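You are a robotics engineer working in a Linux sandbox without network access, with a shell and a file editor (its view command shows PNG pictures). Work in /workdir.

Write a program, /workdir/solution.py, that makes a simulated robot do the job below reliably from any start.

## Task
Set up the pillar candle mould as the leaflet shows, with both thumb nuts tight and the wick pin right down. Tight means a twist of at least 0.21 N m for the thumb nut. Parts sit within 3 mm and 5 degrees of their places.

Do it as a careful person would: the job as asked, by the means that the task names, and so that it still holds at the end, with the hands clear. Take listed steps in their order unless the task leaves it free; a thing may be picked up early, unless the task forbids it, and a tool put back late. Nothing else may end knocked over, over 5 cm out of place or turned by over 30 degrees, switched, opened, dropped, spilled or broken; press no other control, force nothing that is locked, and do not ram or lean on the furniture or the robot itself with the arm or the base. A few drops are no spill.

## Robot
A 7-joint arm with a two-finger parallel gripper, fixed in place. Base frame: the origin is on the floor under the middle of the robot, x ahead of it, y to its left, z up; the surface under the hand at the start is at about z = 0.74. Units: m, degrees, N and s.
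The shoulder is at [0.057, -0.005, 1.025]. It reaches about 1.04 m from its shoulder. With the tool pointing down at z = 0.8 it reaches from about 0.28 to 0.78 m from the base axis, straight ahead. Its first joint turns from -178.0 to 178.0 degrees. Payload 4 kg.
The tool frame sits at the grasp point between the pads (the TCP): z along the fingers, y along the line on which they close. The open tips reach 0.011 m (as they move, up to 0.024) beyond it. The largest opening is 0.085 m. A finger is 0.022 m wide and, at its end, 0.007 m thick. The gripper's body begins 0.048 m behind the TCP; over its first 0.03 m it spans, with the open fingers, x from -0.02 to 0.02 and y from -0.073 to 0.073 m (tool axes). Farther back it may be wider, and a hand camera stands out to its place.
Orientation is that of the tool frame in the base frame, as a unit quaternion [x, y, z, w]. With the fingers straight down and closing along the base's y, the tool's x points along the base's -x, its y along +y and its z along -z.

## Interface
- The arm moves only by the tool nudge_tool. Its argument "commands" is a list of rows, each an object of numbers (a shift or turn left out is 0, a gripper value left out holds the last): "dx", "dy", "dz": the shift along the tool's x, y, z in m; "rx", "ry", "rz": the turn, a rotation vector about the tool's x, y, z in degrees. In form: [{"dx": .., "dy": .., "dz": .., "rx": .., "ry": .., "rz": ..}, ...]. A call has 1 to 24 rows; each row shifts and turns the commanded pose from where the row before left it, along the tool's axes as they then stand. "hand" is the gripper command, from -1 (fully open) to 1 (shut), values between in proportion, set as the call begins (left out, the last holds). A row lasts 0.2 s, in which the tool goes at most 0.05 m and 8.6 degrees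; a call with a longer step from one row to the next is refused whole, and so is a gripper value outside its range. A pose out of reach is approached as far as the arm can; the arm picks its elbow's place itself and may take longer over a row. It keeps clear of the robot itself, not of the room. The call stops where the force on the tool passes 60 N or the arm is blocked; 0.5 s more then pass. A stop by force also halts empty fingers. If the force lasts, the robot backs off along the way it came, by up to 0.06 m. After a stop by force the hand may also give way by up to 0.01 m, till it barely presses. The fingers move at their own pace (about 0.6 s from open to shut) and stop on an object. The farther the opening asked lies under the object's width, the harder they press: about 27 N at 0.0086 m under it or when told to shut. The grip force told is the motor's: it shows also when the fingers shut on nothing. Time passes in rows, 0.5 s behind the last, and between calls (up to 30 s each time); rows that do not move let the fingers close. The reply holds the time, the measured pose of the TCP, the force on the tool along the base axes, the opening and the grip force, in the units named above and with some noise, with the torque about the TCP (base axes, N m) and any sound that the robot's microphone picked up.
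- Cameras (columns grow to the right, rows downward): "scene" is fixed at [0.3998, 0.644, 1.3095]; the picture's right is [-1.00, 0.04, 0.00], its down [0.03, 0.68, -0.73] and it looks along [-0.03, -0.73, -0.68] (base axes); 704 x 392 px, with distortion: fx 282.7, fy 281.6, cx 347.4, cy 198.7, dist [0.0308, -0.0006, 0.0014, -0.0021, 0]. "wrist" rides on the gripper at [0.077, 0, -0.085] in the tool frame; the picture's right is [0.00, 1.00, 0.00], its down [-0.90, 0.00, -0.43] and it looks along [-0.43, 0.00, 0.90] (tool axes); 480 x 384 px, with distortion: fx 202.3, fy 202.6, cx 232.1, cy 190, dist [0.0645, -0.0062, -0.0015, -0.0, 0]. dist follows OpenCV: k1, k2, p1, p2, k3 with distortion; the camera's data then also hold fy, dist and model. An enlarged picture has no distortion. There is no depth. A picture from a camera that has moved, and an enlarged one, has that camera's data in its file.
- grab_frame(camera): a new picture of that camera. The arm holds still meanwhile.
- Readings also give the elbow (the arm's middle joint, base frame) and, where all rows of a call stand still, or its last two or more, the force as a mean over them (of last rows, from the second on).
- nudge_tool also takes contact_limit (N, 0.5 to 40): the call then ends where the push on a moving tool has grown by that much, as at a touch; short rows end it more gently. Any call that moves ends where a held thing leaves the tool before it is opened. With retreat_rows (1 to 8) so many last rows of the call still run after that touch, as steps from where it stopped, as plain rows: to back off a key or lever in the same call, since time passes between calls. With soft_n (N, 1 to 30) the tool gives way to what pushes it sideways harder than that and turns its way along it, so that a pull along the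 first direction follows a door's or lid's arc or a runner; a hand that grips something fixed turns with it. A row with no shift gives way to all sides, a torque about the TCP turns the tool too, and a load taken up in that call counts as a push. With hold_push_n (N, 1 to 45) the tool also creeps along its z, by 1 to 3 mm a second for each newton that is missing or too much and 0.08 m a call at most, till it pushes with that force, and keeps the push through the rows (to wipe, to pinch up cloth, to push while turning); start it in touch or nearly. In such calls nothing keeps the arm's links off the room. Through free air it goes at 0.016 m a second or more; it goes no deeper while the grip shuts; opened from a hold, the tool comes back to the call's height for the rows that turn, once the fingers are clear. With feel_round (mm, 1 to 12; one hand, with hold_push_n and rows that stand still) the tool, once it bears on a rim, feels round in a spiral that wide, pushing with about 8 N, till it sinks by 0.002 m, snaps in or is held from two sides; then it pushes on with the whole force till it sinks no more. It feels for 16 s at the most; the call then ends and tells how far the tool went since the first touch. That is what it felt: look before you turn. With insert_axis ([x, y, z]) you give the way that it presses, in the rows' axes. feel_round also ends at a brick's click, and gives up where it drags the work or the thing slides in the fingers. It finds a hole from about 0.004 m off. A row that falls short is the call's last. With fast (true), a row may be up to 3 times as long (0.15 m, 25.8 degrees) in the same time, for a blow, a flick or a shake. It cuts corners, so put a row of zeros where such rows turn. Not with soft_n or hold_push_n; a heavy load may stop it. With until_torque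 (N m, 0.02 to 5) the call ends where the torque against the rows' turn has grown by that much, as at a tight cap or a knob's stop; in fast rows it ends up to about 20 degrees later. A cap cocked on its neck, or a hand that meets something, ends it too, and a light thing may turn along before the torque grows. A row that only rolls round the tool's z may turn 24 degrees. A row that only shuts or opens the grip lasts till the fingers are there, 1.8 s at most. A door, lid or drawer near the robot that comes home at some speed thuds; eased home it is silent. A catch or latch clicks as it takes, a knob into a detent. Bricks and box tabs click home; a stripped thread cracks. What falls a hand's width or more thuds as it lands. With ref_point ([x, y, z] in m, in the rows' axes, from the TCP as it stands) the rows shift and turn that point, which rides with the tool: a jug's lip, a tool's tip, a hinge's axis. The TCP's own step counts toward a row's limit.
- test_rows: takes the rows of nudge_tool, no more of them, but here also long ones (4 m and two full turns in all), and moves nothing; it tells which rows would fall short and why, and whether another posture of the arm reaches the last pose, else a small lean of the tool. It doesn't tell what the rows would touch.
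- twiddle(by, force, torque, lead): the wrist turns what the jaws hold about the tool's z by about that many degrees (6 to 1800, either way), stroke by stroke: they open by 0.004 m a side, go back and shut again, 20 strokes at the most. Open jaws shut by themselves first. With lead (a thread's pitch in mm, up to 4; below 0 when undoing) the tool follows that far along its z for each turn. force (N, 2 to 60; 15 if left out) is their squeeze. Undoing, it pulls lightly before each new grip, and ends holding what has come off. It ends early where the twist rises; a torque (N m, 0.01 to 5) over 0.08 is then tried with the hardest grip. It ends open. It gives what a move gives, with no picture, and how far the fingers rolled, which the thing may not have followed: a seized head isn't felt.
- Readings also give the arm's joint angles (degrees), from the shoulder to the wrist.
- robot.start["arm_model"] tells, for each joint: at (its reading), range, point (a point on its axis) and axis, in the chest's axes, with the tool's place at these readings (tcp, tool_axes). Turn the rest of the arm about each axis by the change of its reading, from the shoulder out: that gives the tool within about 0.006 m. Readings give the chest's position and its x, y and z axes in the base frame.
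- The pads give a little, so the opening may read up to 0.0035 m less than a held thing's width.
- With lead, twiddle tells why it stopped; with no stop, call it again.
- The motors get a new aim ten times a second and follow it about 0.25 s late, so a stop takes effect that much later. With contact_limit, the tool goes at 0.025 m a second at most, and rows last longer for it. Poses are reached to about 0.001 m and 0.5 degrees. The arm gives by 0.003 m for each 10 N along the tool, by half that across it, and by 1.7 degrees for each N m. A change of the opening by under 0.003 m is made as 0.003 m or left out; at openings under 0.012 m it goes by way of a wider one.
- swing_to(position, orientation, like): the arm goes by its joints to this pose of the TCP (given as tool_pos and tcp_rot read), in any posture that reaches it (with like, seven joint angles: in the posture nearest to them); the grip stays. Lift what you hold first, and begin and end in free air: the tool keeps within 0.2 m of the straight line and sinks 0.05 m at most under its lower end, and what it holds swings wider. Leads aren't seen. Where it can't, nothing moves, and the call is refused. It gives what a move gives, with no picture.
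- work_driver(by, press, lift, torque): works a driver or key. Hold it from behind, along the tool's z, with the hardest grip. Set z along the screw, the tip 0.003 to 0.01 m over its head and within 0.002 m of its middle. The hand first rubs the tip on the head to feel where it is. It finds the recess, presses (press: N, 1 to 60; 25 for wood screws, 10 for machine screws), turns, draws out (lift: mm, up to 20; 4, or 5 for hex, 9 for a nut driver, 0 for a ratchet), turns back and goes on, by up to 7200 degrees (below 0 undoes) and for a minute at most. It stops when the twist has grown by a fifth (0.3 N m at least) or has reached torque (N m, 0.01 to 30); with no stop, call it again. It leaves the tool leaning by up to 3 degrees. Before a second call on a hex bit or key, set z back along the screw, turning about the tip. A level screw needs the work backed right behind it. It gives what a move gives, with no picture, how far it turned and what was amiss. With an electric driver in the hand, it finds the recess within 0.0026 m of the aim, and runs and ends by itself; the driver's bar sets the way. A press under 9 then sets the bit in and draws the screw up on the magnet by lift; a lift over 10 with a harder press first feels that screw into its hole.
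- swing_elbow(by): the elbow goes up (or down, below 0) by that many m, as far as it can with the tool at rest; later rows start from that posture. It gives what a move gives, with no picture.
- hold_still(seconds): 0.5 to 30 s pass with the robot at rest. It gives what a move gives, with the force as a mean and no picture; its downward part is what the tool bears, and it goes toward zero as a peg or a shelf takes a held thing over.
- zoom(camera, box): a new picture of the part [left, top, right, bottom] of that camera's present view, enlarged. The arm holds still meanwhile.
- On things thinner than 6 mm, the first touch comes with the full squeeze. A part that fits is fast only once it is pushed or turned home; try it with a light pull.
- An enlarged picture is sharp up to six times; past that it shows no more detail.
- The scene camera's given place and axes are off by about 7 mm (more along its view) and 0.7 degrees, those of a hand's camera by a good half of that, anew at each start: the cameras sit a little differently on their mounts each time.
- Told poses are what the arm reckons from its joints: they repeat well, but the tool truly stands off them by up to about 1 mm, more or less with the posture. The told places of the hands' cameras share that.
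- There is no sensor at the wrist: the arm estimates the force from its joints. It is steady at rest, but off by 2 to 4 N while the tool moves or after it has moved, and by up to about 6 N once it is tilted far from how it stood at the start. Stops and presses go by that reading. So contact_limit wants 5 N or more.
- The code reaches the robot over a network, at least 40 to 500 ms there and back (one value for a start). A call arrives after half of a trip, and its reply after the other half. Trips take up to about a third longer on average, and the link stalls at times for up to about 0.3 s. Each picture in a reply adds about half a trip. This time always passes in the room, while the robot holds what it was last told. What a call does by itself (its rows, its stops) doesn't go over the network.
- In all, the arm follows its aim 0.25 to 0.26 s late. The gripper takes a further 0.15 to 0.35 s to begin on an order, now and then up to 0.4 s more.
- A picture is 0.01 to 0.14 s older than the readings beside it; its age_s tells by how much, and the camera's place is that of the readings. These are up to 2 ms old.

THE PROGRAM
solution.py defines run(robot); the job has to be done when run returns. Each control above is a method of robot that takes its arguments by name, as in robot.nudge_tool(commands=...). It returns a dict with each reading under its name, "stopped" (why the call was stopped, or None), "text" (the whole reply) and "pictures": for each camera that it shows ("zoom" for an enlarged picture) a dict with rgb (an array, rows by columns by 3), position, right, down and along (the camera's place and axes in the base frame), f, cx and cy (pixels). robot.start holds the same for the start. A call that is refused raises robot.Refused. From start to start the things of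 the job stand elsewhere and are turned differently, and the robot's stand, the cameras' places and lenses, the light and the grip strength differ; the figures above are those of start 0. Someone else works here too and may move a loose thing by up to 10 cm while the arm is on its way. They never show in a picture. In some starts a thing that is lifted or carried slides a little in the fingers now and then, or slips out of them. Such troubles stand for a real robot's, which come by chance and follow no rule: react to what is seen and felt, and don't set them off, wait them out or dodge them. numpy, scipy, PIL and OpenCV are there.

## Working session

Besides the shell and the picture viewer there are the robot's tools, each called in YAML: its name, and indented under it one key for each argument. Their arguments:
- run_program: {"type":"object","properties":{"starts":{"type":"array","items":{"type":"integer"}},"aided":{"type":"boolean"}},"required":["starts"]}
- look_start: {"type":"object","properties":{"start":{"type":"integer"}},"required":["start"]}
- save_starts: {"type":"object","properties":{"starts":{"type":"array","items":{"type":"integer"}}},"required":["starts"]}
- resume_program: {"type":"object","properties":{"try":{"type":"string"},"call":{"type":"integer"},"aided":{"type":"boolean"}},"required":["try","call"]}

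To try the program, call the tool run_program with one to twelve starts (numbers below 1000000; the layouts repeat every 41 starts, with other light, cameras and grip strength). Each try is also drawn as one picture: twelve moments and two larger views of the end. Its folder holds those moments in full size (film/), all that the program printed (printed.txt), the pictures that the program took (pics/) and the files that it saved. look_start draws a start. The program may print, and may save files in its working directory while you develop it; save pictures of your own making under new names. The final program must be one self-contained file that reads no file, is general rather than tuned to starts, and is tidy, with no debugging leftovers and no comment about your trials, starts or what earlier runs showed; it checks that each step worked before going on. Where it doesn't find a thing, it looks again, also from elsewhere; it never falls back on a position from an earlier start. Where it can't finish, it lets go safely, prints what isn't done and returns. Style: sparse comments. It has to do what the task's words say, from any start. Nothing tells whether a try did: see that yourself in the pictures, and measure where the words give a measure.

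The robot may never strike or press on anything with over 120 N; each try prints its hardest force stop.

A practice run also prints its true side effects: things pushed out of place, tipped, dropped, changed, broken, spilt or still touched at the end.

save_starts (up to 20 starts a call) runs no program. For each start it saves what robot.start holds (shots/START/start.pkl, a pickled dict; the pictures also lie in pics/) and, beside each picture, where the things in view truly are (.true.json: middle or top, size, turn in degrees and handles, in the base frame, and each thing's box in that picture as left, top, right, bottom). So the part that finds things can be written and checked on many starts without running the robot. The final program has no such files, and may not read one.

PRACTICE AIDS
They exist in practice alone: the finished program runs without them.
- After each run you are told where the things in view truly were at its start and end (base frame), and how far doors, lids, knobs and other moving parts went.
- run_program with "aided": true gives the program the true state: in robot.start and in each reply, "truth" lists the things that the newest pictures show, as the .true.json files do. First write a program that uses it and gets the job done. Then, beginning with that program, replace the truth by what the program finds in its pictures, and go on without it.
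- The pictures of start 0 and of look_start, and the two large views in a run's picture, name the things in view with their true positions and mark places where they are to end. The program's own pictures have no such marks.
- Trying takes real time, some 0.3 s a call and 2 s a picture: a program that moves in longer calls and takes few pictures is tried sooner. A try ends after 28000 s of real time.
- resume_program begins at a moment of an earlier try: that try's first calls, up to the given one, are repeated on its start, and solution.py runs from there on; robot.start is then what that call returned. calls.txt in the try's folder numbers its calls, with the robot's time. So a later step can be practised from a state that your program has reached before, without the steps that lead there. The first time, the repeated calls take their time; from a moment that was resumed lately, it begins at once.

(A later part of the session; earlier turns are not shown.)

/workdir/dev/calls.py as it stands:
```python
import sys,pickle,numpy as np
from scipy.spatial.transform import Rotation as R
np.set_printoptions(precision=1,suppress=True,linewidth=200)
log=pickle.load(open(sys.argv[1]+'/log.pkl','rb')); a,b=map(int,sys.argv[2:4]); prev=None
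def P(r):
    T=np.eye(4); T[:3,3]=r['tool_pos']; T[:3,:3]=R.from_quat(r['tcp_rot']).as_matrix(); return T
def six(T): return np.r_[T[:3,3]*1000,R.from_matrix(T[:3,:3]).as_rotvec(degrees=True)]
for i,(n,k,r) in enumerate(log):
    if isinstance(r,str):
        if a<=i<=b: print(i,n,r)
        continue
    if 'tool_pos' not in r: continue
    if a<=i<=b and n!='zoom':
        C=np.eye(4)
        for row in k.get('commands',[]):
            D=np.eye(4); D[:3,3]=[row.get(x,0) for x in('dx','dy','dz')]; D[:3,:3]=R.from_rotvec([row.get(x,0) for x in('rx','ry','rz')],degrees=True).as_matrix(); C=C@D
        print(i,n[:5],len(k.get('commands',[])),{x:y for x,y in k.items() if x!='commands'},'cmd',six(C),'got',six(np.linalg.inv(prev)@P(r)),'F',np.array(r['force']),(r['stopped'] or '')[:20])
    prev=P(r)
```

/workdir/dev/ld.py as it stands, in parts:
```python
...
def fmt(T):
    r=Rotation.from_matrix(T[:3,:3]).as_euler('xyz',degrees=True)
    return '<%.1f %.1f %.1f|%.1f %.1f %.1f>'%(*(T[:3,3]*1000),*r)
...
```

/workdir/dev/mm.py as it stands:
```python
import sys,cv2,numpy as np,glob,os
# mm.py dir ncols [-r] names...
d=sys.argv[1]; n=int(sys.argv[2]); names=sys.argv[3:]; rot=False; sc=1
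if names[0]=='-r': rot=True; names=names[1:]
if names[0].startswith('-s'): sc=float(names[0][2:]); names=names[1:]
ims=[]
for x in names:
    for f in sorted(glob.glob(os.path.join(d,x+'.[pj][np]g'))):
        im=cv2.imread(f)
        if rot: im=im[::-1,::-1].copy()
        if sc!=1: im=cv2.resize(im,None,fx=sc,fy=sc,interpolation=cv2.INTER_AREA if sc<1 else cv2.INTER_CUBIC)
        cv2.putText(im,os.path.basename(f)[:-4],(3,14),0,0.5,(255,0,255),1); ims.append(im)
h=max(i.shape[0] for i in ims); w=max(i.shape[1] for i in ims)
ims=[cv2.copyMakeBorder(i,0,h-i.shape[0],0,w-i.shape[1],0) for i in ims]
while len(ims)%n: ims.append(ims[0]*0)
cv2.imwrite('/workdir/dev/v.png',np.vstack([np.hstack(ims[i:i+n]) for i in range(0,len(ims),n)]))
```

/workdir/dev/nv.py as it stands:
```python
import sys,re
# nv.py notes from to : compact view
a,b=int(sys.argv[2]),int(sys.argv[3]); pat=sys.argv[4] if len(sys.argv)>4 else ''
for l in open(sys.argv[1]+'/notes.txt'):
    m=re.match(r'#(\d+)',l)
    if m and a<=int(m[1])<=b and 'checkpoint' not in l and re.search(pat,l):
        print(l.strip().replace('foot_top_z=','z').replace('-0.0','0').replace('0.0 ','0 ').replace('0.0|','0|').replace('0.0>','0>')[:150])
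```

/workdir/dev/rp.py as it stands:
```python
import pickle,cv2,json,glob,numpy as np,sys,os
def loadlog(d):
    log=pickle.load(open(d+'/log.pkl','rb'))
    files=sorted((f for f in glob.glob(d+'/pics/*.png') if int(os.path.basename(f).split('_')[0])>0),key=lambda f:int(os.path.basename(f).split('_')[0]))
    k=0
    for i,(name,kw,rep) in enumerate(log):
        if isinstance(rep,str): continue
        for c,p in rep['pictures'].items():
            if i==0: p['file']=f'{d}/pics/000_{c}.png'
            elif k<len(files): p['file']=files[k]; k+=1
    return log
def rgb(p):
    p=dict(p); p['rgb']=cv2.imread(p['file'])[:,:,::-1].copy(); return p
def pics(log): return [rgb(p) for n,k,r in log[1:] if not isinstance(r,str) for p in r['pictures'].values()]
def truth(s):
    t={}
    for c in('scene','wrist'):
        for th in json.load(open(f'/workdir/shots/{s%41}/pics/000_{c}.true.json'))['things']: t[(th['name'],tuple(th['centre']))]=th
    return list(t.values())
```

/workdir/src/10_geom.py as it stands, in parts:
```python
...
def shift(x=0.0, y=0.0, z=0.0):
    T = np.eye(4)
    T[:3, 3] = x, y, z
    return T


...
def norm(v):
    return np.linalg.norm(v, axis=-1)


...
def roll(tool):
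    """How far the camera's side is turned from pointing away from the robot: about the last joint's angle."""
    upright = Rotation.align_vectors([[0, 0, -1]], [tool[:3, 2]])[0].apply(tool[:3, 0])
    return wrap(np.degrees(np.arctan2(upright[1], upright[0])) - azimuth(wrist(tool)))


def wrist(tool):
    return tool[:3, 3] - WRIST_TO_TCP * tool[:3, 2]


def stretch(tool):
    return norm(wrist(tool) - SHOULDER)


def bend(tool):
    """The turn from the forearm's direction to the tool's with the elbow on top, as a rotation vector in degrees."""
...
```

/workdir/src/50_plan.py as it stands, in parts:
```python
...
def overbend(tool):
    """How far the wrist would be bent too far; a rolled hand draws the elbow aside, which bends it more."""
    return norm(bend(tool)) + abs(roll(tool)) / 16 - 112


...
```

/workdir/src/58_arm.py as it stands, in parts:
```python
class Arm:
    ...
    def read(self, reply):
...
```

run_program:
  starts: [8,16,18,19]
  aided: true

```text
start 8: the program ran to its end; ended at 1455 s after 671 calls; force stops 0; side effects: none; picture: runs/022_start8/film.png
truly, at the start (base frame, m): mould foot middle [0.731, 0.217, 0.81], turned -91.0 degrees; mould plug middle [0.542, -0.1, 0.751], turned -19.0 degrees; mould half middle [0.611, 0.276, 0.78], turned -105.0 degrees; mould clip middle [0.597, 0.027, 0.77], turned -121.0 degrees; mould half middle [0.711, 0.369, 0.78], turned -47.0 degrees; mould clip middle [0.574, -0.012, 0.77], turned -101.0 degrees; pouring collar middle [0.486, 0.304, 0.75], turned -143.0 degrees; mould bridge middle [0.557, 0.152, 0.751], turned -65.0 degrees; wick pin middle [0.68, -0.152, 0.81], turned -57.0 degrees; thumb nut middle [0.535, 0.035, 0.748], turned 53.0 degrees; thumb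 nut middle [0.739, 0.026, 0.748], turned -118.0 degrees; pin block middle [0.682, -0.153, 0.76], turned -57.0 degrees; brown wax layer middle [0.75, -0.4, 0.748], turned -90.0 degrees
truly, at the end (base frame, m): mould foot middle [0.694, 0.208, 0.81], turned -96.0 degrees; mould plug middle [0.695, 0.208, 0.767], turned 5.0 degrees; mould half middle [0.696, 0.222, 0.8], turned 84.0 degrees; mould clip middle [0.734, 0.204, 0.786], turned -96.0 degrees; mould half middle [0.693, 0.194, 0.8], turned -96.0 degrees; mould clip middle [0.655, 0.212, 0.786], turned 84.0 degrees; pouring collar middle [0.695, 0.208, 0.843], turned -102.0 degrees; mould bridge middle [0.695, 0.209, 0.865], turned -96.0 degrees; wick pin middle [0.695, 0.208, 0.831], turned -58.0 degrees; thumb nut middle [0.688, 0.148, 0.875], turned 171.0 degrees; thumb nut middle [0.7, 0.268, 0.874], turned -14.0 degrees; leaflet middle [0.936, 0.088, 0.873], turned -96.0 degrees; pin block middle [0.681, -0.153, 0.76], turned -57.0 degrees
Trying again: injected slip of the clip.
Trying again: the clip is not where it was.
Trying again: injected slip of the clip.
Trying again: injected slip of the bridge.
Trying again: injected slip of the nut.
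Trying again: injected slip of the nut.
Trying again: injected slip of the pin.
The mould is set up.

start 16: the program ran to its end; ended at 794 s after 408 calls; force stops 0; side effects: pm nut1 is still touched; picture: runs/022_start16/film.png
truly, at the start (base frame, m): mould foot middle [0.593, 0.121, 0.81], turned -13.0 degrees; mould plug middle [0.401, 0.05, 0.751], turned 65.0 degrees; mould half middle [0.72, -0.037, 0.78], turned 10.0 degrees; mould clip middle [0.62, -0.046, 0.77], turned -92.0 degrees; mould half middle [0.728, 0.238, 0.78], turned -164.0 degrees; mould clip middle [0.666, -0.013, 0.77], turned -107.0 degrees; pouring collar middle [0.59, 0.247, 0.75], turned -7.0 degrees; mould bridge middle [0.467, 0.092, 0.751], turned -96.0 degrees; wick pin middle [0.58, -0.165, 0.81], turned -115.0 degrees; thumb nut middle [0.411, -0.057, 0.748], turned 129.0 degrees; thumb nut middle [0.577, -0.011, 0.748], turned 27.0 degrees; pin block middle [0.58, -0.167, 0.76], turned -115.0 degrees
truly, at the end (base frame, m): mould foot middle [0.593, 0.121, 0.81], turned -13.0 degrees; mould half middle [0.606, 0.118, 0.8], turned -13.0 degrees; mould clip middle [0.601, 0.161, 0.786], turned -12.0 degrees; mould half middle [0.578, 0.124, 0.8], turned 167.0 degrees; mould clip middle [0.583, 0.082, 0.786], turned 167.0 degrees; pouring collar middle [0.593, 0.121, 0.843], turned 70.0 degrees; mould bridge middle [0.594, 0.121, 0.865], turned -13.0 degrees; wick pin middle [0.58, -0.165, 0.81], turned -115.0 degrees; thumb nut middle [0.411, -0.057, 0.748], turned 129.0 degrees; thumb nut middle [0.522, -0.027, 0.972], turned 92.0 degrees; pin block middle [0.58, -0.167, 0.76], turned -115.0 degrees; leaflet middle [0.902, 0.09,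 0.873], turned -96.0 degrees
Trying again: injected slip of the clip.
Trying again: injected slip of the clip.
Trying again: injected slip of the bridge.
Trying again: injected slip of the nut.
Trying again: the nut slipped out of the fingers.
Trying again: the nut lies another way round.
Trying again: the robot refused a move: it found no way there; nothing moved.
Trying again: the robot refused a move: it found no way there; nothing moved.
Trying again: the robot refused a move: it found no way there; nothing moved.
Trying again: the robot refused a move: it found no way there; nothing moved.
Trying again: the robot refused a move: it found no way there; nothing moved.
Trying again: the robot refused a move: it found no way there; nothing moved.
Stopped: the robot refused a move: it found no way there; nothing moved. Not done: nut, nut, pin.
While withdrawing: the robot refused a move: it found no way there; nothing moved.
While withdrawing: the robot refused a move: it found no way there; nothing moved.
While withdrawing: the robot refused a move: it found no way there; nothing moved.

start 18: the program ran to its end; ended at 1070 s after 439 calls; force stops 2, the hardest at 64 N; side effects: none; picture: runs/022_start18/film.png
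truly, at the start (base frame, m): mould foot middle [0.607, 0.153, 0.81], turned 92.0 degrees; mould plug middle [0.716, 0.061, 0.751], turned 52.0 degrees; mould half middle [0.683, 0.339, 0.78], turned -150.0 degrees; mould clip middle [0.59, 0.028, 0.77], turned -89.0 degrees; mould half middle [0.55, 0.317, 0.78], turned 24.0 degrees; mould clip middle [0.641, -0.057, 0.77], turned -93.0 degrees; pouring collar middle [0.406, 0.18, 0.75], turned 132.0 degrees; mould bridge middle [0.49, 0.207, 0.751], turned -91.0 degrees; wick pin middle [0.736, -0.081, 0.81], turned -59.0 degrees; thumb nut middle [0.414, -0.092, 0.748], turned 93.0 degrees; thumb nut middle [0.622, -0.108, 0.748], turned 149.0 degrees
truly, at the end (base frame, m): mould foot middle [0.607, 0.153, 0.81], turned 92.0 degrees; mould plug middle [0.608, 0.153, 0.767], turned 7.0 degrees; mould half middle [0.607, 0.167, 0.8], turned 92.0 degrees; mould clip middle [0.568, 0.152, 0.786], turned 92.0 degrees; mould half middle [0.608, 0.139, 0.8], turned -88.0 degrees; mould clip middle [0.648, 0.153, 0.786], turned -88.0 degrees; pouring collar middle [0.608, 0.153, 0.843], turned 165.0 degrees; mould bridge middle [0.608, 0.153, 0.865], turned -88.0 degrees; wick pin middle [0.736, -0.081, 0.81], turned -59.0 degrees; thumb nut middle [0.523, -0.404, 0.754], turned -15.0 degrees; thumb nut middle [0.61, 0.093, 0.875], turned -96.0 degrees; pin block middle [0.737, -0.081, 0.76], turned -59.0 degrees; leaflet middle [0.92, 0.104, 0.873], turned -82.0 degrees
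Trying again: injected slip of the clip.
Trying again: injected slip of the clip.
Trying again: injected slip of the bridge.
Trying again: injected slip of the nut.
Trying again: injected slip of the nut.
Trying again: the fingers did not get round the nut.
Stopped: the nut cannot be gripped where it is. Not done: nut, nut, pin.

start 19: the program ran to its end; ended at 402 s after 217 calls; force stops 0; side effects: none; picture: runs/022_start19/film.png
truly, at the start (base frame, m): mould foot middle [0.636, 0.066, 0.81], turned 172.0 degrees; mould plug middle [0.48, 0.19, 0.751], turned -173.0 degrees; mould half middle [0.363, 0.215, 0.78], turned 23.0 degrees; mould clip middle [0.576, -0.027, 0.77], turned -59.0 degrees; mould half middle [0.549, 0.24, 0.78], turned 0.0 degrees; mould clip middle [0.625, -0.035, 0.77], turned -99.0 degrees; pouring collar middle [0.393, 0.326, 0.75], turned 9.0 degrees; mould bridge middle [0.432, 0.003, 0.751], turned -110.0 degrees; wick pin middle [0.682, -0.053, 0.81], turned -81.0 degrees; thumb nut middle [0.475, 0.127, 0.748], turned -78.0 degrees; thumb nut middle [0.509, -0.095, 0.748], turned 148.0 degrees; brown wax layer middle [0.65, -0.45, 0.748], turned -90.0 degrees; pin block middle [0.683, -0.054, 0.76], turned -81.0 degrees; cream wax layer middle [0.735, -0.45, 0.746], turned -90.0 degrees
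truly, at the end (base frame, m): mould foot middle [0.636, 0.066, 0.81], turned 172.0 degrees; mould half middle [0.622, 0.068, 0.8], turned 172.0 degrees; mould clip middle [0.603, -0.071, 0.746], turned 168.0 degrees; mould half middle [0.65, 0.063, 0.8], turned -8.0 degrees; mould clip middle [0.51, 0.246, 0.77], turned 0.0 degrees; pouring collar middle [0.393, 0.326, 0.75], turned 9.0 degrees; mould bridge middle [0.432, 0.003, 0.751], turned -110.0 degrees; thumb nut middle [0.475, 0.127, 0.748], turned -78.0 degrees; thumb nut middle [0.509, -0.095, 0.748], turned 148.0 degrees; leaflet middle [0.863, 0.132, 0.873], turned -86.0 degrees; pin block middle [0.683, -0.054, 0.76], turned -81.0 degrees
Trying again: injected slip of the clip.
Trying again: injected slip of the clip.
Trying again: the clip lies another way round.
Trying again: the clip lies another way round.
Trying again: the clip lies another way round.
Trying again: the clip is not where it was.
Trying again: the clip lies another way round.
Trying again: the clip lies another way round.
Trying again: the clip lies another way round.
Trying again: the clip is not where it was.
Stopped: the clip cannot be gripped where it is. Not done: collar, nut, nut, pin, clip, clip, bridge.
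```

```bash
cd /workdir && grep -n "INJECTED\|SETBACK" runs/022_start16/notes.txt | cut -c1-120; python3 dev/nv.py runs/022_start16 345 410 | grep -v "^#[0-9]* match" | cut -c1-190 | tail -60
```

```text
121:#117 INJECTED clip <666.2 -13.5 897.7|0.2 0.1 -106.7>
122:#117 SETBACK injected slip of the clip
176:#178 INJECTED clip <617.6 -8.5 897.7|0.1 0.1 -76.5>
177:#178 SETBACK injected slip of the clip
267:#276 INJECTED bridge <466.9 91.8 842.3|-0.2 -0.1 84.3>
268:#276 SETBACK injected slip of the bridge
322:#320 INJECTED nut <577.3 -10.8 824.2|0.0 0.1 -0.0>
323:#320 SETBACK injected slip of the nut
356:#342 SETBACK the nut slipped out of the fingers
381:#356 SETBACK the nut lies another way round
394:#372 SETBACK the robot refused a move: it found no way there; nothing moved
398:#376 SETBACK the robot refused a move: it found no way there; nothing moved
402:#380 SETBACK the robot refused a move: it found no way there; nothing moved
406:#384 SETBACK the robot refused a move: it found no way there; nothing moved
410:#388 SETBACK the robot refused a move: it found no way there; nothing moved
414:#392 SETBACK the robot refused a move: it found no way there; nothing moved
418:#396 SETBACK the robot refused a move: it found no way there; nothing moved
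#353 o138 found nut q0.78 n1045 d <-0.3 0.2 0|0 0 0> err[-0.2 -0.7 0.5] tilt=180 z[0.74, 0.757]
#353 plan nut 0
#356 o139 see nut q0.52 n179 d <2.2 0.4 0|0 0 0> err[2.0 -0.3 0.5] tilt=180 z[0.74, 0.757]
#356 o140 freer nut q0.57 n179 d <1.8 0.4 -1.7|0 0 0> err[1.6 -0.3 -1.2] tilt=180 z[0.74, 0.757]
#356 o141 rival nut q0.75 n236 d <1.0 0.4 0|0 0 -0.1> err[0.8 -0.3 0.5] tilt=180 z[0.74, 0.757]
#356 SETBACK the nut lies another way round
#356 plan nut inf
#356 plan nut 5.63
#359 o142 see nut q0.65 n224 d <1.0 1.2 0|0 0 0> err[0.5 0.4 0.5] tilt=180 z[0.74, 0.757]
#359 o143 rival nut q0.42 n168 d <-3.2 1.1 0|0 0 -1.9> err[-3.6 0.4 0.5] tilt=180 z[0.74, 0.757]
#361 o144 see nut q0.51 n136 d <-2.7 -0.4 0|0 0 0> err[-2.2 0.1 0.5] tilt=180 z[0.74, 0.757]
#361 o145 freer nut q0.81 n136 d <-0.6 -0.2 -0.7|0 0 0> err[-0.1 0.3 -0.2] tilt=180 z[0.74, 0.757]
#363 down [0 0.2 1.1]mm [1.1 -0.5 0.3]
#364 grip 0.03 [1.2 -0.6 0.3]
#365 o146 held nut q0.81 n125 d <1.0 0.2 0|0 0 0> err[1.0 0.5 0.5] tilt=180 z[0.74, 0.757]
#367 plan nut 6.15
#369 stopped out of reach [-1.1 -1.1 0.5]
#372 SETBACK the robot refused a move: it found no way there; nothing moved
#372 plan nut 6.15
#373 stopped out of reach [1.7 -0.6 -0.3]
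#376 SETBACK the robot refused a move: it found no way there; nothing moved
#376 plan nut 6.15
#377 stopped out of reach [-0.4 1.1 0.2]
#380 SETBACK the robot refused a move: it found no way there; nothing moved
#380 plan nut 6.15
#381 stopped out of reach [-1.4 0.8 0.1]
#384 SETBACK the robot refused a move: it found no way there; nothing moved
#384 plan nut 6.15
#385 stopped out of reach [1.5 0.8 1.3]
#388 SETBACK the robot refused a move: it found no way there; nothing moved
#388 plan nut 6.15
#389 stopped out of reach [-0.7 -0.9 -0.2]
#392 SETBACK the robot refused a move: it found no way there; nothing moved
#392 plan nut 6.15
#393 stopped out of reach [0.5 1.4 2.5]
#396 SETBACK the robot refused a move: it found no way there; nothing moved
#396 plan nut 6.15
#397 stopped out of reach [-0.5 0.4 1.7]
#400 plan nut 6.15
#401 stopped out of reach [1.8 1.7 -0.4]
#404 plan nut 6.15
#405 stopped out of reach [0.5 0.6 1.3]
```

```bash
cd /workdir && python3 dev/nv.py runs/022_start16 319 354 | cut -c1-170 | tail -36; python3 dev/calls.py runs/022_start16 360 376 | cut -c1-330
```

```text
#331 match nut 0.694 1098 <617.5 -32.0 757.3|-177.8 3.5 177.9>
#331 match nut 0.696 1099 <617.7 -32.1 756.9|-179.2 1.8 179.0>
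#331 match nut 0.696 1101 <617.8 -32.1 756.8|-178.6 1.1 -179.9>
#331 match nut 0.7 1102 <617.7 -32.0 757.0|-177.1 1.6 -178.9>
#331 match nut 0.698 1117 <617.7 -31.9 756.7|-175.8 1.9 -180>
#331 match nut 0.699 1099 <617.7 -32.0 756.6|-177.1 2.2 -178.9>
#331 o130 found nut q0.68 n1102 d <0.1 -1.1 0|0 0 0> err[0.2 0.2 0.5] tilt=180 z[0.74, 0.757]
#331 plan nut inf
#331 plan nut 5.63
#335 o131 see nut q0.65 n223 d <-0.7 0.1 0|0 0 0> err[-0.6 -0.2 0.5] tilt=180 z[0.74, 0.757]
#335 o132 rival nut q0.37 n167 d <3.2 -0.2 0|0 0 3.0> err[3.4 -0.4 0.5] tilt=180 z[0.74, 0.757]
#337 o133 see nut q0.67 n137 d <1.8 0.2 0|0 0 0> err[1.3 0 0.5] tilt=180 z[0.74, 0.757]
#337 o134 rival nut q0.21 n134 d <-3.3 0 0|0 0 0> err[-3.8 -0.2 0.5] tilt=180 z[0.74, 0.757]
#339 down [0.1 -0.4 1.2]mm [3.5 -0.7 -1.6]
#340 grip 0.03 [3.4 -0.6 -1.5]
#341 o135 held nut q0.81 n124 d <0.4 0.1 0|0 0 0> err[1.7 0.1 0.5] tilt=180 z[0.74, 0.757]
#342 SETBACK the nut slipped out of the fingers
#344 o136 see nut q0.23 n235 d <-5.9 4.6 0|0 0 0> err[5.9 4.2 11.0] tilt=180 z[0.74, 0.757]
#344 o137 freer nut q0.51 n236 d <-7.5 1.4 0.5|0 0 0> err[4.3 1.1 11.5] tilt=180 z[0.74, 0.757]
#353 match nut 0.779 1045 <615.8 -22.7 740|0 0 0>
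#353 match nut 0 0 <533.6 -231.6 740|0 0 0>
#353 match nut 0.271 684 <621.0 -9.7 754.5|104.1 90 0>
#353 match nut 0.737 1374 <615.8 -22.6 757.0|180 0 180>
#353 match nut 0.972 30 <530.9 -234.7 757.0|180 0 180>
#353 match nut 0 0 <559.9 184.6 755.4|0 0 0>
#353 match nut 0.607 136 <572.7 81.8 769.9|-12.1 90 0>
#353 match nut 0.794 1029 <615.5 -21.1 738.8|5.5 1.4 2.2>
#353 match nut 0.813 1044 <614.6 -22.6 738.4|-0.3 4.5 -5.1>
#353 match nut 0.816 1045 <614.7 -22.9 738.5|-1.3 4.0 -5.2>
#353 match nut 0.827 1048 <615.1 -23.2 738.4|-1.6 2.9 4.3>
#353 match nut 0.817 1040 <615.6 -23.0 738.3|-1.2 0.9 4.7>
#353 match nut 0.798 1043 <615.6 -22.2 738.5|1.5 0.8 6.6>
#353 match nut 0.814 1041 <615.1 -22.6 738.1|0.4 2.8 5.8>
#353 match nut 0.82 1053 <615.1 -23.0 738.1|-1.4 3.0 0.9>
#353 o138 found nut q0.78 n1045 d <-0.3 0.2 0|0 0 0> err[-0.2 -0.7 0.5] tilt=180 z[0.74, 0.757]
#353 plan nut 0
360 nudge 8 {} cmd [93.5  1.1 94.6 -0.   0.  -0.1] got [94.6  1.  95.  -0.1  0.1 -0.1] F [1.7 0.1 0.6] 
362 nudge 1 {} cmd [ 3.9 -0.3  3.   0.   0.  -0. ] got [ 3.6 -0.   2.2  0.   0.   0.1] F [ 1.   1.  -0.1] 
363 nudge 6 {'contact_limit': 8} cmd [11.2 -0.1 11.2  0.   0.  -0.1] got [10.8 -0.6 11.3  0.1  0.  -0.1] F [ 1.1 -0.5  0.3] 
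364 nudge 1 {'hand': 1.0} cmd [0. 0. 0. 0. 0. 0.] got [ 0.   0.2  0.2 -0.1 -0.   0.1] F [ 1.2 -0.6  0.3] 
366 nudge 2 {} cmd [-7.1  0.  -7.1  0.   0.   0. ] got [-6.8  0.1 -6.6 -0.   0.  -0. ] F [ 1.5 -1.7 -2.1] 
367 nudge 8 {} cmd [-104.8    0.1 -104.8    0.     0.     0. ] got [-105.3    0.7 -105.3   -0.2    0.1   -0.5] F [ 2.4 -0.4 -3.3] 
368 nudge 24 {} cmd [ -1.5 111.3  53.2   0.1  75.6 -82. ] got [ -2.1 110.8  53.5   0.1  75.9 -81.7] F [ 1.  -0.2  2.2] 
369 nudge 5 {} cmd [-62.    0.3  62.3   0.    0.    0. ] got [-18.2   0.8  20.    0.1  -0.4   0. ] F [-1.1 -1.1  0.5] 
370 nudge 4 {} cmd [ 43.5  -0.2 -44.    0.    0.    0. ] got [ 44.1  -1.2 -44.2  -0.    0.   -0. ] F [ 0.6  0.4 -1.4] 
371 nudge 2 {} cmd [ 42.2  -0.2 -42.7   0.    0.    0. ] got [ 42.2   0.1 -43.1  -0.    0.   -0. ] F [ 0.4  0.6 -0.4] 
372 swing_to it found no way there; nothing moved
373 nudge 9 {} cmd [-130.3    0.7  130.1   -0.     0.2    0. ] got [-87.2   0.8  88.5   0.   -0.   -0.1] F [ 1.7 -0.6 -0.3] 
374 nudge 4 {} cmd [ 44.4  -0.2 -45.    0.    0.    0. ] got [ 45.4  -0.3 -45.7  -0.    0.    0.1] F [ 0.8  0.5 -0.5] 
375 nudge 2 {} cmd [ 42.2  -0.2 -42.7   0.    0.    0. ] got [ 42.   -0.1 -42.7  -0.    0.   -0. ] F [ 0.9  0.4 -2.4] 
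376 swing_to it found no way there; nothing moved
```

```bash
cd /workdir && cat > dev/t_y.py <<'E'
exec(open('/workdir/dev/ld.py').read())
log=loadlog('runs/022_start16')
for i in (364,367,368,369,370,371):
    n,k,r=log[i]
    T=shift(*r['tool_pos']); T[:3,:3]=Rotation.from_quat(r['tcp_rot']).as_matrix()
    print(i,fmt(T),'z',T[:3,2].round(2),'J',r['joint angles'],'bend',bend(T).round(0),norm(bend(T)).round(0),'roll',round(roll(T)),'stretch',round(stretch(T),3),'wrist',wrist(T).round(3),'over',round(overbend(T),1))
print(log[369][2]['text'][:700]); print(log[372][1])
print(log[0][2]['arm_model'])
E
python3 dev/t_y.py 2>&1 | tail -22 | cut -c1-900
```

```text
364 <619.0 -35.0 768.0|179.7 45.1 -75.5> z [-0.18  0.68 -0.71] J [-27.4, 72.8, -15.1, 50.9, -21.7, 85.1, -48.7] bend [52. 57. 42.] 88.0 roll -54 stretch 0.664 wrist [ 0.675 -0.247  0.986] over -20.3
367 <618.9 -35.2 926.4|180.0 45.0 -74.8> z [-0.19  0.68 -0.71] J [-27.3, 60.8, -15.7, 47.0, -23.8, 98.4, -56.7] bend [47. 71. 56.] 101.0 roll -53 stretch 0.674 wrist [ 0.676 -0.246  1.145] over -7.2
368 <501.7 -26.4 890.1|-179.9 -45.0 -0.3> z [ 0.71 -0.   -0.71] J [-26.8, 24.3, -25.5, 145.0, -9.3, -32.6, 17.1] bend [  1. -33.   1.] 33.0 roll 6 stretch 0.24 wrist [ 0.283 -0.026  1.108] over -78.9
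369 <503.0 -27.2 863.1|-179.7 -44.7 -0.4> z [ 0.7   0.   -0.71] J [-54.8, 68.3, -85.3, 145.1, -52.3, -74.2, 76.6] bend [  1. -39.   0.] 39.0 roll 7 stretch 0.235 wrist [ 0.286 -0.027  1.083] over -72.1
370 <503.3 -26.2 925.6|-179.7 -44.7 -0.4> z [ 0.7   0.   -0.71] J [-60.8, 58.3, -95.9, 141.0, -66.9, -66.6, 83.5] bend [  2. -21.   2.] 21.0 roll 6 stretch 0.257 wrist [ 0.286 -0.026  1.145] over -90.3
371 <503.0 -26.5 985.9|-179.7 -44.7 -0.4> z [ 0.7   0.   -0.71] J [-67.7, 52.0, -106.3, 135.0, -81.1, -62.6, 94.0] bend [ 3. -4.  3.] 6.0 roll 6 stretch 0.29 wrist [ 0.286 -0.027  1.206] over -105.3
time_s: 738.7
tool_pos: [0.503, -0.0272, 0.8631]
tcp_rot: [0.925, -0.002, 0.38, -0.001]
force: [-1.1, -1.1, 0.5]
torque: [-0.25, -0.08, -0.02]
gripper_width: 0.03
finger_force: 30.1
joint angles: [-54.8, 68.3, -85.3, 145.1, -52.3, -74.2, 76.6]
elbow: [0.2749, -0.3239, 1.186]
out of reach, approached as far as the arm can: row 2 (row 2: joint 4 at its end (1 is at the shoulder); short by 0.01 m and 0.0 degrees)
joints allow a turn about the tool's z of: [270.0, -120.0]
chest position: [0.0001, -0.0, 1.0249]
chest axes: [[1.0, -0.0001, 0.0], [0.0001, 1.0, 0.0], [0.0, 0.0, 1.0]]
{'position': [0.5017083329813695, -0.0264995155690404, 0.9848112391985764], 'like': [-6.736015230135708, 20.0, 0.0, 80.0, 0.0, 80.0, 6.421428793398519], 'orientation': [0.9242723061975183, -0.002537396858107682, 0.38172430961496584, -0.0009039150862852125]}
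{'at': [-1.74, 14.31, 36.54, 86.75, -8.55, 81.72, -141.36], 'range': [[-175.0, 175.0], [-126.0, 126.0], [-175.0, 175.0], [2.0, 145.0], [-175.0, 175.0], [-117.0, 117.0], [-175.0, 175.0]], 'point': [[0.06, 0.0, -0.1284], [0.0598, -0.0054, 0.0], [0.1116, -0.0133, 0.2039], [0.1674, -0.0099, 0.4068], [0.3323, -0.1337, 0.376], [0.4143, -0.1991, 0.3608], [0.4145, -0.199, 0.1933]], 'axis': [[0.0, 0.0, 1.0], [0.0304, 0.9995, 0.0], [-0.247, 0.0075, -0.969], [0.6011, 0.7855, -0.1471], [-0.7728, 0.6182, 0.1433], [0.6247, 0.7809, 0.0], [-0.0005, 0.0005, 1.0]], 'slides': [False, False, False, False, False, False, False], 'tcp': [0.4146, -0.1991, 0.0513], 'tool_axes': [[-1.0, 0.0003, -0.0005], [0.0003, 1.0, -0.0005], [0.0005, -0.0005, -1.0]]}
```

```bash
cd /workdir && grep -n "INJECTED\|SETBACK\|stopped" runs/022_start18/notes.txt | cut -c1-140; python3 dev/nv.py runs/022_start18 385 440 | grep -v "^#[0-9]* match" | cut -c1-190 | tail -30; grep -n -i "force" runs/022_start18/calls.txt | head -5 | cut -c1-250
```

```text
68:#51 stopped stopped in row 5: the held thing left the tool; the commande [1.4 0.9 -0.4]
118:#118 INJECTED clip <640.7 -56.9 897.8|-0.2 -0.2 -94.7>
119:#118 SETBACK injected slip of the clip
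164:#166 INJECTED clip <569.7 11.0 897.7|-0.0 0.1 -116.5>
165:#166 SETBACK injected slip of the clip
210:#192 stopped stopped in row 6: the force on the tool changed by as much a [0.8 0.0 0.5]
223:#211 stopped stopped in row 7: the force on the tool changed by as much a [0.4 -0.5 -1.4]
242:#238 stopped out of reach [0.6 0.7 -0.9]
287:#298 INJECTED bridge <488.6 206.6 842.3|-0.2 -0.1 89.1>
288:#298 SETBACK injected slip of the bridge
351:#342 INJECTED nut <621.7 -107.2 824.0|-0.1 -0.1 43.8>
352:#342 SETBACK injected slip of the nut
401:#399 INJECTED nut <428.6 -68.0 898.0|-0.0 0.2 7.2>
402:#399 SETBACK injected slip of the nut
439:#435 stopped stopped in row 8: the force on the tool passed its limit at  [-3.1 -0.2 1.1]
440:#436 stopped stopped in row 1: the force on the tool passed its limit at  [-2.8 -2.1 3.3]
441:#437 stopped stopped in row 3: the force on the tool changed by as much a [-2.5 0.7 4.7]
443:#437 SETBACK the fingers did not get round the nut
#385 o149 see nut q0.84 n162 d <-0.6 -0.3 -0.3|0 0 0> err[-0.1 0.8 -0.8] tilt=0 z[0.866, 0.883]
#385 twiddle {'by': np.float64(392.4000000000001)} None 392 3 slack 0054 [0.1 0 30.5]mm
#385 plan nut 0
#389 o150 see nut q0.86 n179 d <-0.4 -0.5 0|0 0 0> err[-0.7 0.4 0.5] tilt=0 z[0.74, 0.757]
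#391 o151 see nut q0.88 n167 d <0.7 0.2 0|0 0 0> err[0 0.6 0.5] tilt=0 z[0.74, 0.757]
#393 down [0 -0.3 0.4]mm [1.2 1.2 0.3]
#394 grip 0.03 [1.5 1.1 0.3]
#395 o152 held nut q0.88 n146 d <0.3 0.4 0|0 0 0> err[-0.7 -0.2 0.5] tilt=0 z[0.74, 0.757]
#399 INJECTED nut <428.6 -68.0 898.0|0 0.2 7.2>
#399 SETBACK injected slip of the nut
#401 o153 see nut q0.05 n163 d <-1.0 -0.3 0|0 0 0> err[-200.2 -137.4 31.5] tilt=0 z[0.866, 0.883]
#401 o154 freer nut q0.03 n164 d <-0.5 3.3 0.1|0 0 0> err[-199.7 -133.7 31.6] tilt=0 z[0.866, 0.883]
#431 o155 found nut q0.86 n203 d <2.2 -0.2 0|0 0 4.4> err[27.8 65.4 -105.1] tilt=0 z[0.866, 0.883]
#431 plan nut inf
#431 plan nut 8.47
#434 o156 see nut q0.12 n94 d <-1.6 3.6 0|0 0 -0.4> err[31.2 66.7 -105.1] tilt=0 z[0.866, 0.883]
#434 o157 freer nut q0.13 n97 d <-1.3 3.9 0|0 0 0.6> err[31.4 67.0 -105.1] tilt=0 z[0.866, 0.883]
#434 o158 freer nut q0.70 n76 d <3.7 0.3 -0.7|3.1 23.2 4.2> err[36.5 63.3 -105.8] tilt=0 z[0.866, 0.883]
#434 o159 rival nut q0.12 n101 d <-1.4 5.0 0|0 0 0.1> err[-34.1 -58.1 -105.1] tilt=0 z[0.866, 0.883]
#435 stopped stopped in row 8: the force on the tool passed its limit at  [-3.1 -0.2 1.1]
#436 stopped stopped in row 1: the force on the tool passed its limit at  [-2.8 -2.1 3.3]
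#437 stopped stopped in row 3: the force on the tool changed by as much a [-2.5 0.7 4.7]
#437 down [-102.1 -18.3 78.1]mm [-2.5 0.7 4.7]
#437 SETBACK the fingers did not get round the nut
#437 plan nut inf
#437 plan nut inf
```

View /workdir/runs/022_start18/film.png

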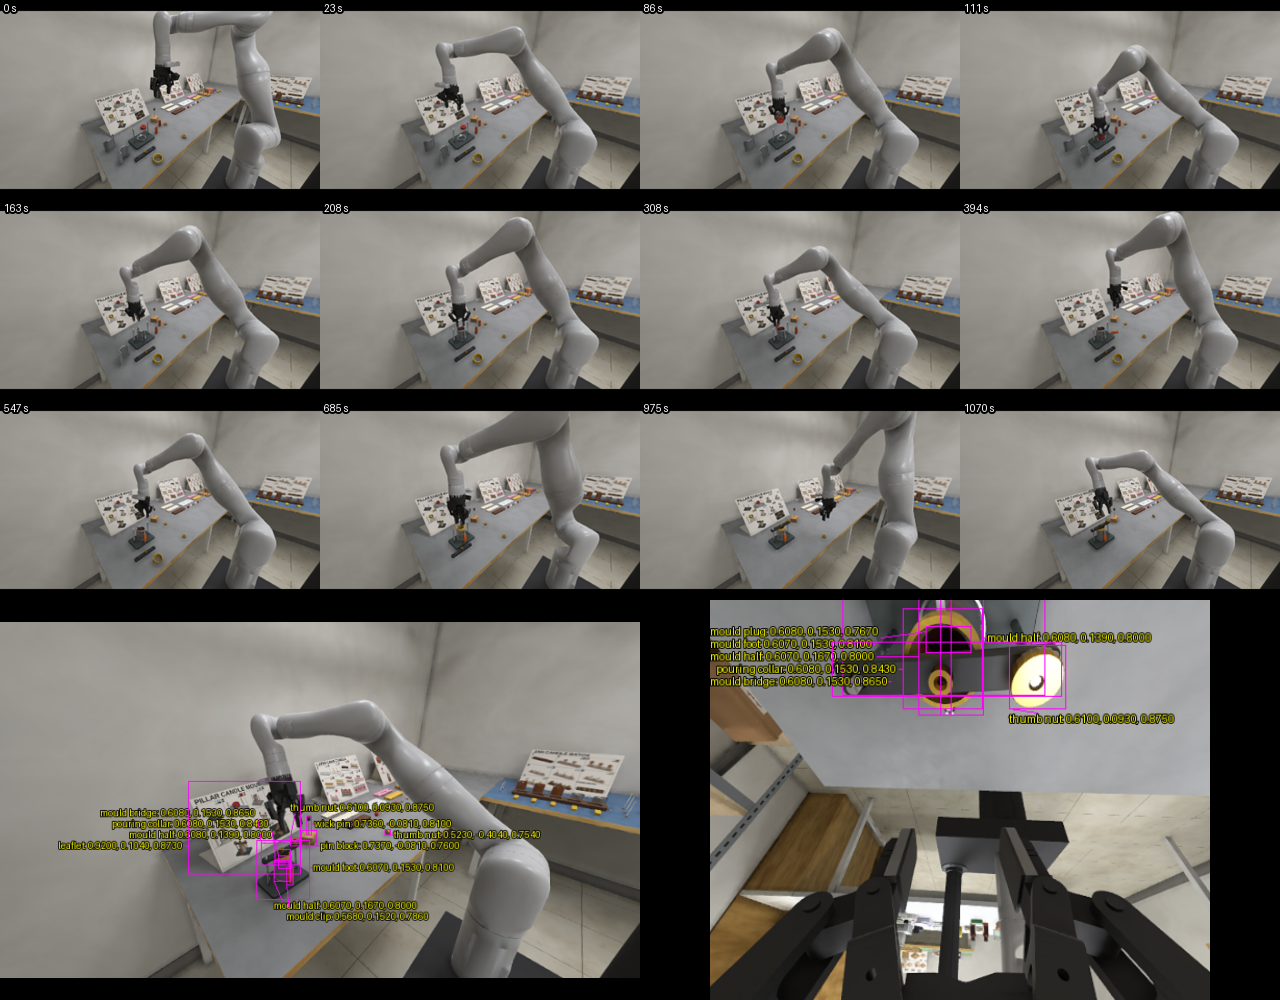

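```bash
cd /workdir && python3 dev/nv.py runs/022_start18 402 432 | cut -c1-150 | awk '$4>0.45' | tail -30; python3 dev/mm.py runs/022_start18 1 -s0.6 o155 o158; python3 dev/calls.py runs/022_start18 400 439 | cut -c1-100 | tail -12
```

```text
#410 match nut 0.524 79 <574.3 149.9 769.9|-165.0 90 0>
#410 match nut 0.525 125 <539.9 148.9 769.9|10 90 0>
#410 match nut 0.677 97 <574.1 148.8 769.8|89.1 65.0 -111.5>
#410 match nut 0.541 58 <579.9 149.4 773.9|132.3 72.3 -60.5>
#410 match nut 0.453 77 <577.2 147.8 774.7|-147.0 65.1 15.0>
#410 match nut 0.681 99 <574.1 148.8 769.9|-89.5 65.0 70>
#410 match nut 0.622 91 <573.9 148.6 769.7|83.1 75.9 -118.7>
#410 match nut 0.719 47 <578.9 151.5 769.4|-2.7 84.8 167.4>
#410 match nut 0.721 44 <578.7 152.1 769.5|-3.9 84.7 167.5>
#431 match nut 0.865 203 <636.1 154.9 769.9|2.6 90 0>
#431 match nut 0.662 103 <578.5 160.8 769.9|-168.8 90 0>
#431 match nut 0.842 204 <636.1 154.0 770.2|90.8 65.0 88.2>
#431 match nut 0.744 121 <634.7 153.9 773.5|124.4 74.8 122.4>
#431 match nut 0.706 128 <634.9 156.2 773.9|-125.7 74.8 -127.4>
#431 match nut 0.847 209 <636.1 153.9 770.3|-90.7 65.0 -93.1>
#431 match nut 0.811 98 <636.2 154.9 769.8|-78.0 76.4 -78.4>
#431 match nut 0.818 124 <636.1 153.8 770|84.6 78.1 83.1>
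#431 match nut 0.907 167 <636.2 154.7 770.4|179.7 89.4 177.1>
#431 match nut 0.839 220 <636.1 154.5 770.5|179.7 89.7 177.0>
#431 o155 found nut q0.86 n203 d <2.2 -0.2 0|0 0 4.4> err[27.8 65.4 -105.1] tilt=0 z[0.866, 0.883]
#431 plan nut inf
#431 plan nut 8.47
417 nudge 4 {} cmd [140.5  17.4  -0.1   0.   -0.   14. ] got [140.6  17.6  -0.6   0.1  -0.2  13.9] F
420 nudge 4 {} cmd [140.5  17.3  -0.    0.    0.   14. ] got [141.7  18.    0.3   0.   -0.   14.2] F
423 nudge 4 {} cmd [140.2  17.2  -0.1   0.    0.   14. ] got [139.   15.9  -0.1  -0.1  -0.   13.7] F
426 nudge 4 {} cmd [140.4  17.4  -0.2   0.    0.   14. ] got [140.4  18.9   0.1   0.3  -0.3  14. ] F
429 nudge 4 {} cmd [140.5  17.   -0.3  -0.    0.1  14. ] got [139.7  15.4  -2.1   0.1   0.5  14. ] F
432 nudge 1 {'hand': -0.0117647058823529} cmd [0. 0. 0. 0. 0. 0.] got [ 0.1  0.2 -0.  -0.   0.   0.1
433 nudge 18 {} cmd [-379.   103.    97.1  -16.1  -11.5 -110.4] got [-378.1  102.9   96.7  -16.3  -1
435 nudge 8 {} cmd [-43.7  19.3 123.2   2.4 -17.1  -3.6] got [-59.3  22.7  89.3  -0.  -12.8  -1.1] F
436 nudge 1 {} cmd [25.2 -3.  34.2  2.1 -4.5 -3.1] got [-2.4 -0.2 -1.   0.1 -3.  -1.1] F [-2.8 -2.1 
437 nudge 24 {'contact_limit': 8} cmd [ 70.5 -11.4   5.9   0.2  -4.8  -1.3] got [-1.2 -1.5 -0.   0.8
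438 nudge 4 {} cmd [-36.6  -2.5 -54.6   0.7   3.3  -0. ] got [-36.2  -2.  -53.7   0.8   3.   -0.3] F
439 nudge 2 {} cmd [-30.6  -3.  -51.5   1.4   5.8   0. ] got [-29.9  -3.5 -51.4   1.2   5.8  -0. ] F
```

View /workdir/dev/v.png

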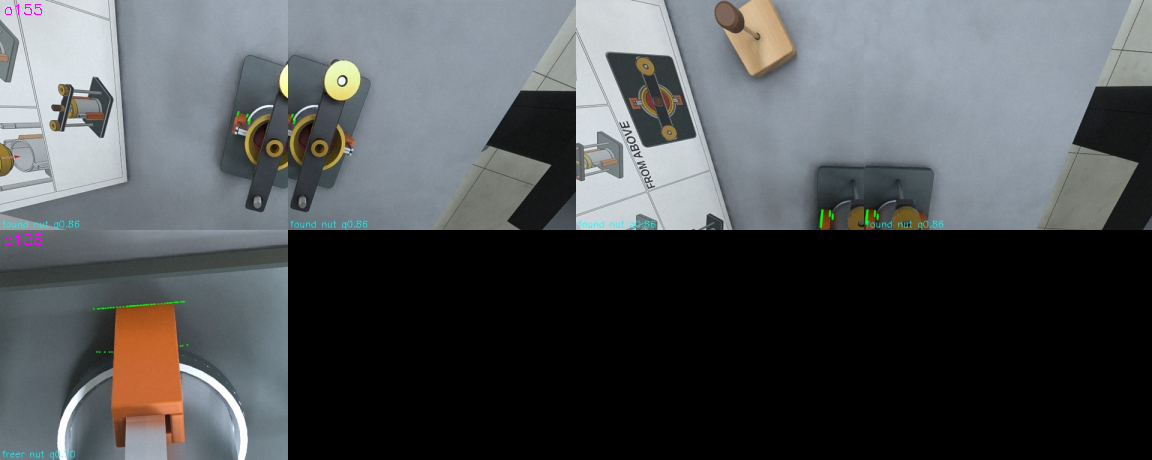

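```bash
cd /workdir && python3 dev/nv.py runs/022_start19 105 220 | grep -v "^#[0-9]* match" | cut -c1-150 | sed 's/z\[.*//' | head -75
```

```text
#107 o45 see clip q0.86 n108 d <0.1 -0.4 0|0 0 -0.2> err[-0.2 -0.7 0.0] tilt=0 
#109 o46 see clip q0.73 n75 d <0.5 0.9 0|0 0 0.2> err[0.2 0.2 0.0] tilt=0 
#109 o47 rival clip q0.52 n75 d <-0.4 -0.8 0|0 0 0.1> err[-0.2 -0.1 0] tilt=0 
#111 down [-0.1 -0.1 0.2]mm [-0.4 0.1 -0.5]
#112 grip 0.0181 [-0.3 0 -0.4]
#116 INJECTED clip <625.3 -34.9 897.7|0 0.1 -98.2>
#116 SETBACK injected slip of the clip
#118 o48 see clip q0.15 n93 d <-6.6 -2.6 0|0 0 -1.8> err[-6.8 -15.5 157.7] tilt=21 
#118 o49 freer clip q0.14 n93 d <-6.5 -2.5 0.2|0 0 -1.5> err[-6.7 -15.4 157.9] tilt=21 
#127 o50 found clip q0.69 n696 d <0.1 -0.1 -1.5|-0.2 0 -0.4> err[-0.6 -0.6 2.7] tilt=21 
#127 plan clip inf
#127 plan clip 2.96
#130 o51 see clip q0.87 n108 d <0.1 -0.5 0|0 0 0.1> err[-0.6 0.1 0.0] tilt=0 
#132 o52 see clip q0.74 n117 d <0.4 0.4 0|0 0 -0.1> err[-0.3 0.5 0.0] tilt=0 
#132 o53 rival clip q0.48 n134 d <-0.4 -0.4 0|0 0 0> err[0.2 -0.5 0.0] tilt=0 
#134 down [0.7 -0.1 0.7]mm [-2.0 1.3 0.9]
#135 grip 0.0181 [-1.1 0.8 0.7]
#136 o54 held clip q0.65 n92 d <0.1 0.1 0|0 0 -1.5> err[0.6 -0.1 0.0] tilt=1 
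#140 INJECTED clip <594.8 11.1 897.7|0.1 -0.1 -43.0>
#140 SETBACK injected slip of the clip
#142 o55 see clip q0.08 n109 d <-4.8 -3.7 0|0 0 -0.9> err[-69.3 2.0 157.7] tilt=21 
#142 o56 freer clip q0.06 n107 d <-5.1 -4.4 0.3|0 0 0.2> err[-69.5 1.3 158.0] tilt=21 
#151 o57 found clip q0.82 n671 d <0 0.1 -0.1|0 0 0> err[0.9 -0.1 0.1] tilt=90 
#151 plan clip 5.63
#155 o58 see clip q0.76 n112 d <-0.3 -0.1 0|0 0 -0.1> err[-1.2 0 0.2] tilt=90 
#155 o59 rival clip q0.85 n118 d <4.4 2.3 0|0 0 -0.1> err[3.5 2.4 2.9] tilt=90 
#155 SETBACK the clip lies another way round
#155 plan clip 5.63
#158 o60 see clip q0.78 n78 d <0.6 -4.8 0|0 0 -0.2> err[4.0 -2.4 2.9] tilt=90 
#158 o61 rival clip q0.78 n113 d <0.6 -4.7 0|0 0 -0.2> err[4.0 -2.3 2.9] tilt=90 
#160 o62 see clip q0.26 n119 d <-3.1 -1.4 0|0 0 2.3> err[1.0 -3.7 2.9] tilt=90 
#160 o63 freer clip q0.35 n123 d <-2.9 3.5 0|0 0 3.1> err[1.1 1.2 2.9] tilt=90 
#160 o64 freer clip q0.27 n111 d <0.9 2.2 1.1|6.0 -3.7 3.4> err[4.9 -0.2 4.0] tilt=90 
#160 o65 rival clip q0.67 n123 d <-3.5 2.5 0|0 0 0.1> err[0.6 0.2 0.2] tilt=90 
#160 SETBACK the clip lies another way round
#160 plan clip 5.63
#164 o66 see clip q0.75 n113 d <-1.7 -0.5 0|0 0 -0.1> err[-1.1 -0.4 0.2] tilt=90 
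#164 o67 rival clip q0.84 n106 d <3.0 2.0 0|0 0 0.1> err[3.6 2.1 2.9] tilt=90 
#164 SETBACK the clip lies another way round
#164 plan clip 5.63
#167 o68 see clip q0.80 n78 d <0.9 -4.7 0|0 0 -0.2> err[4.5 -2.5 2.9] tilt=90 
#167 o69 rival clip q0.80 n127 d <-3.9 -2.1 0|0 0 -0.2> err[-0.3 0 0.2] tilt=90 
#169 o70 see clip q0.26 n125 d <0.2 3.4 0|0 0 2.5> err[4.7 0.9 2.9] tilt=90 
#169 o71 freer clip q0.39 n122 d <-3.6 3.6 0.2|0 0 2.9> err[0.9 1.1 3.1] tilt=90 
#169 o72 freer clip q0.27 n97 d <0.4 0.2 3.1|-3.2 -7.5 2.2> err[4.8 -2.4 6.0] tilt=90 
#169 o73 rival clip q0.36 n124 d <-2.8 2.4 0|0 0 -0.2> err[1.7 -0.1 0.2] tilt=90 
#169 SETBACK the clip is not where it was
#171 o74 see clip q0.59 n163 d <-3.1 -1.1 0|0 0 0.1> err[1.4 -3.6 2.9] tilt=90 
#171 o75 freer clip q0.59 n163 d <-3.1 -1.1 0.1|0 0 0.1> err[1.4 -3.7 3.0] tilt=90 
#180 o76 found clip q0.88 n912 d <0.2 -0.3 0.1|0 0 0> err[-0.1 0.6 0.3] tilt=90 
#180 plan clip 5.63
#184 o77 see clip q0.73 n114 d <-1.2 1.7 0|0 0 -0.1> err[-1.2 1.2 0.3] tilt=90 
#184 o78 rival clip q0.90 n118 d <3.5 4.2 0|0 0 -0.2> err[3.6 3.6 3.0] tilt=90 
#184 SETBACK the clip lies another way round
#184 plan clip 5.63
#187 o79 see clip q0.78 n96 d <0.4 -6.0 0|0 0 -0.1> err[3.9 -2.4 3.0] tilt=90 
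#187 o80 rival clip q0.81 n131 d <0.3 -6.0 0|0 0 -0.1> err[3.9 -2.4 3.0] tilt=90 
#189 o81 see clip q0.24 n102 d <-2.9 0.2 0|0 0 -0.6> err[1.0 -2.2 3.0] tilt=90 
#189 o82 freer clip q0.38 n122 d <-3.7 3.5 -0.4|0 0 3.2> err[0.2 1.1 2.5] tilt=90 
#189 o83 freer clip q0.44 n114 d <-0.2 3.6 0.4|-1.1 -3.9 2.3> err[3.8 1.2 3.4] tilt=90 
#189 o84 rival clip q0.67 n123 d <-3.1 2.4 0|0 0 0.2> err[0.8 0 0.3] tilt=90 
#189 SETBACK the clip lies another way round
#189 plan clip 5.63
#193 o85 see clip q0.75 n113 d <-1.8 0.5 0|0 0 0> err[-1.0 0.5 0.3] tilt=90 
#193 o86 rival clip q0.87 n115 d <2.9 2.9 0|0 0 0> err[3.7 2.9 3.0] tilt=90 
#193 SETBACK the clip lies another way round
#193 plan clip 5.63
#196 o87 see clip q0.75 n91 d <0.5 -0.2 0|0 0 0> err[4.1 2.7 3.0] tilt=90 
#196 o88 rival clip q0.79 n128 d <-4.3 -2.7 0|0 0 0> err[-0.6 0.2 0.3] tilt=90 
#198 o89 see clip q0.38 n101 d <-3.3 0.3 0|0 0 -0.7> err[0.8 2.9 3.0] tilt=90 
#198 o90 freer clip q0.44 n101 d <-3.8 0.2 -0.3|0 0 -0.6> err[0.3 2.9 2.7] tilt=90 
#198 o91 freer clip q0.35 n89 d <0 0 2.5|0.8 -7.6 -1.6> err[4.2 2.7 5.5] tilt=90 
#198 o92 rival clip q0.57 n122 d <-3.5 -2.6 0|0 0 -0.1> err[0.7 0 0.3] tilt=90 
#198 SETBACK the clip is not where it was
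#200 o93 see clip q0.63 n163 d <-3.5 -1.2 0|0 0 0> err[0.6 1.4 3.0] tilt=90 
```

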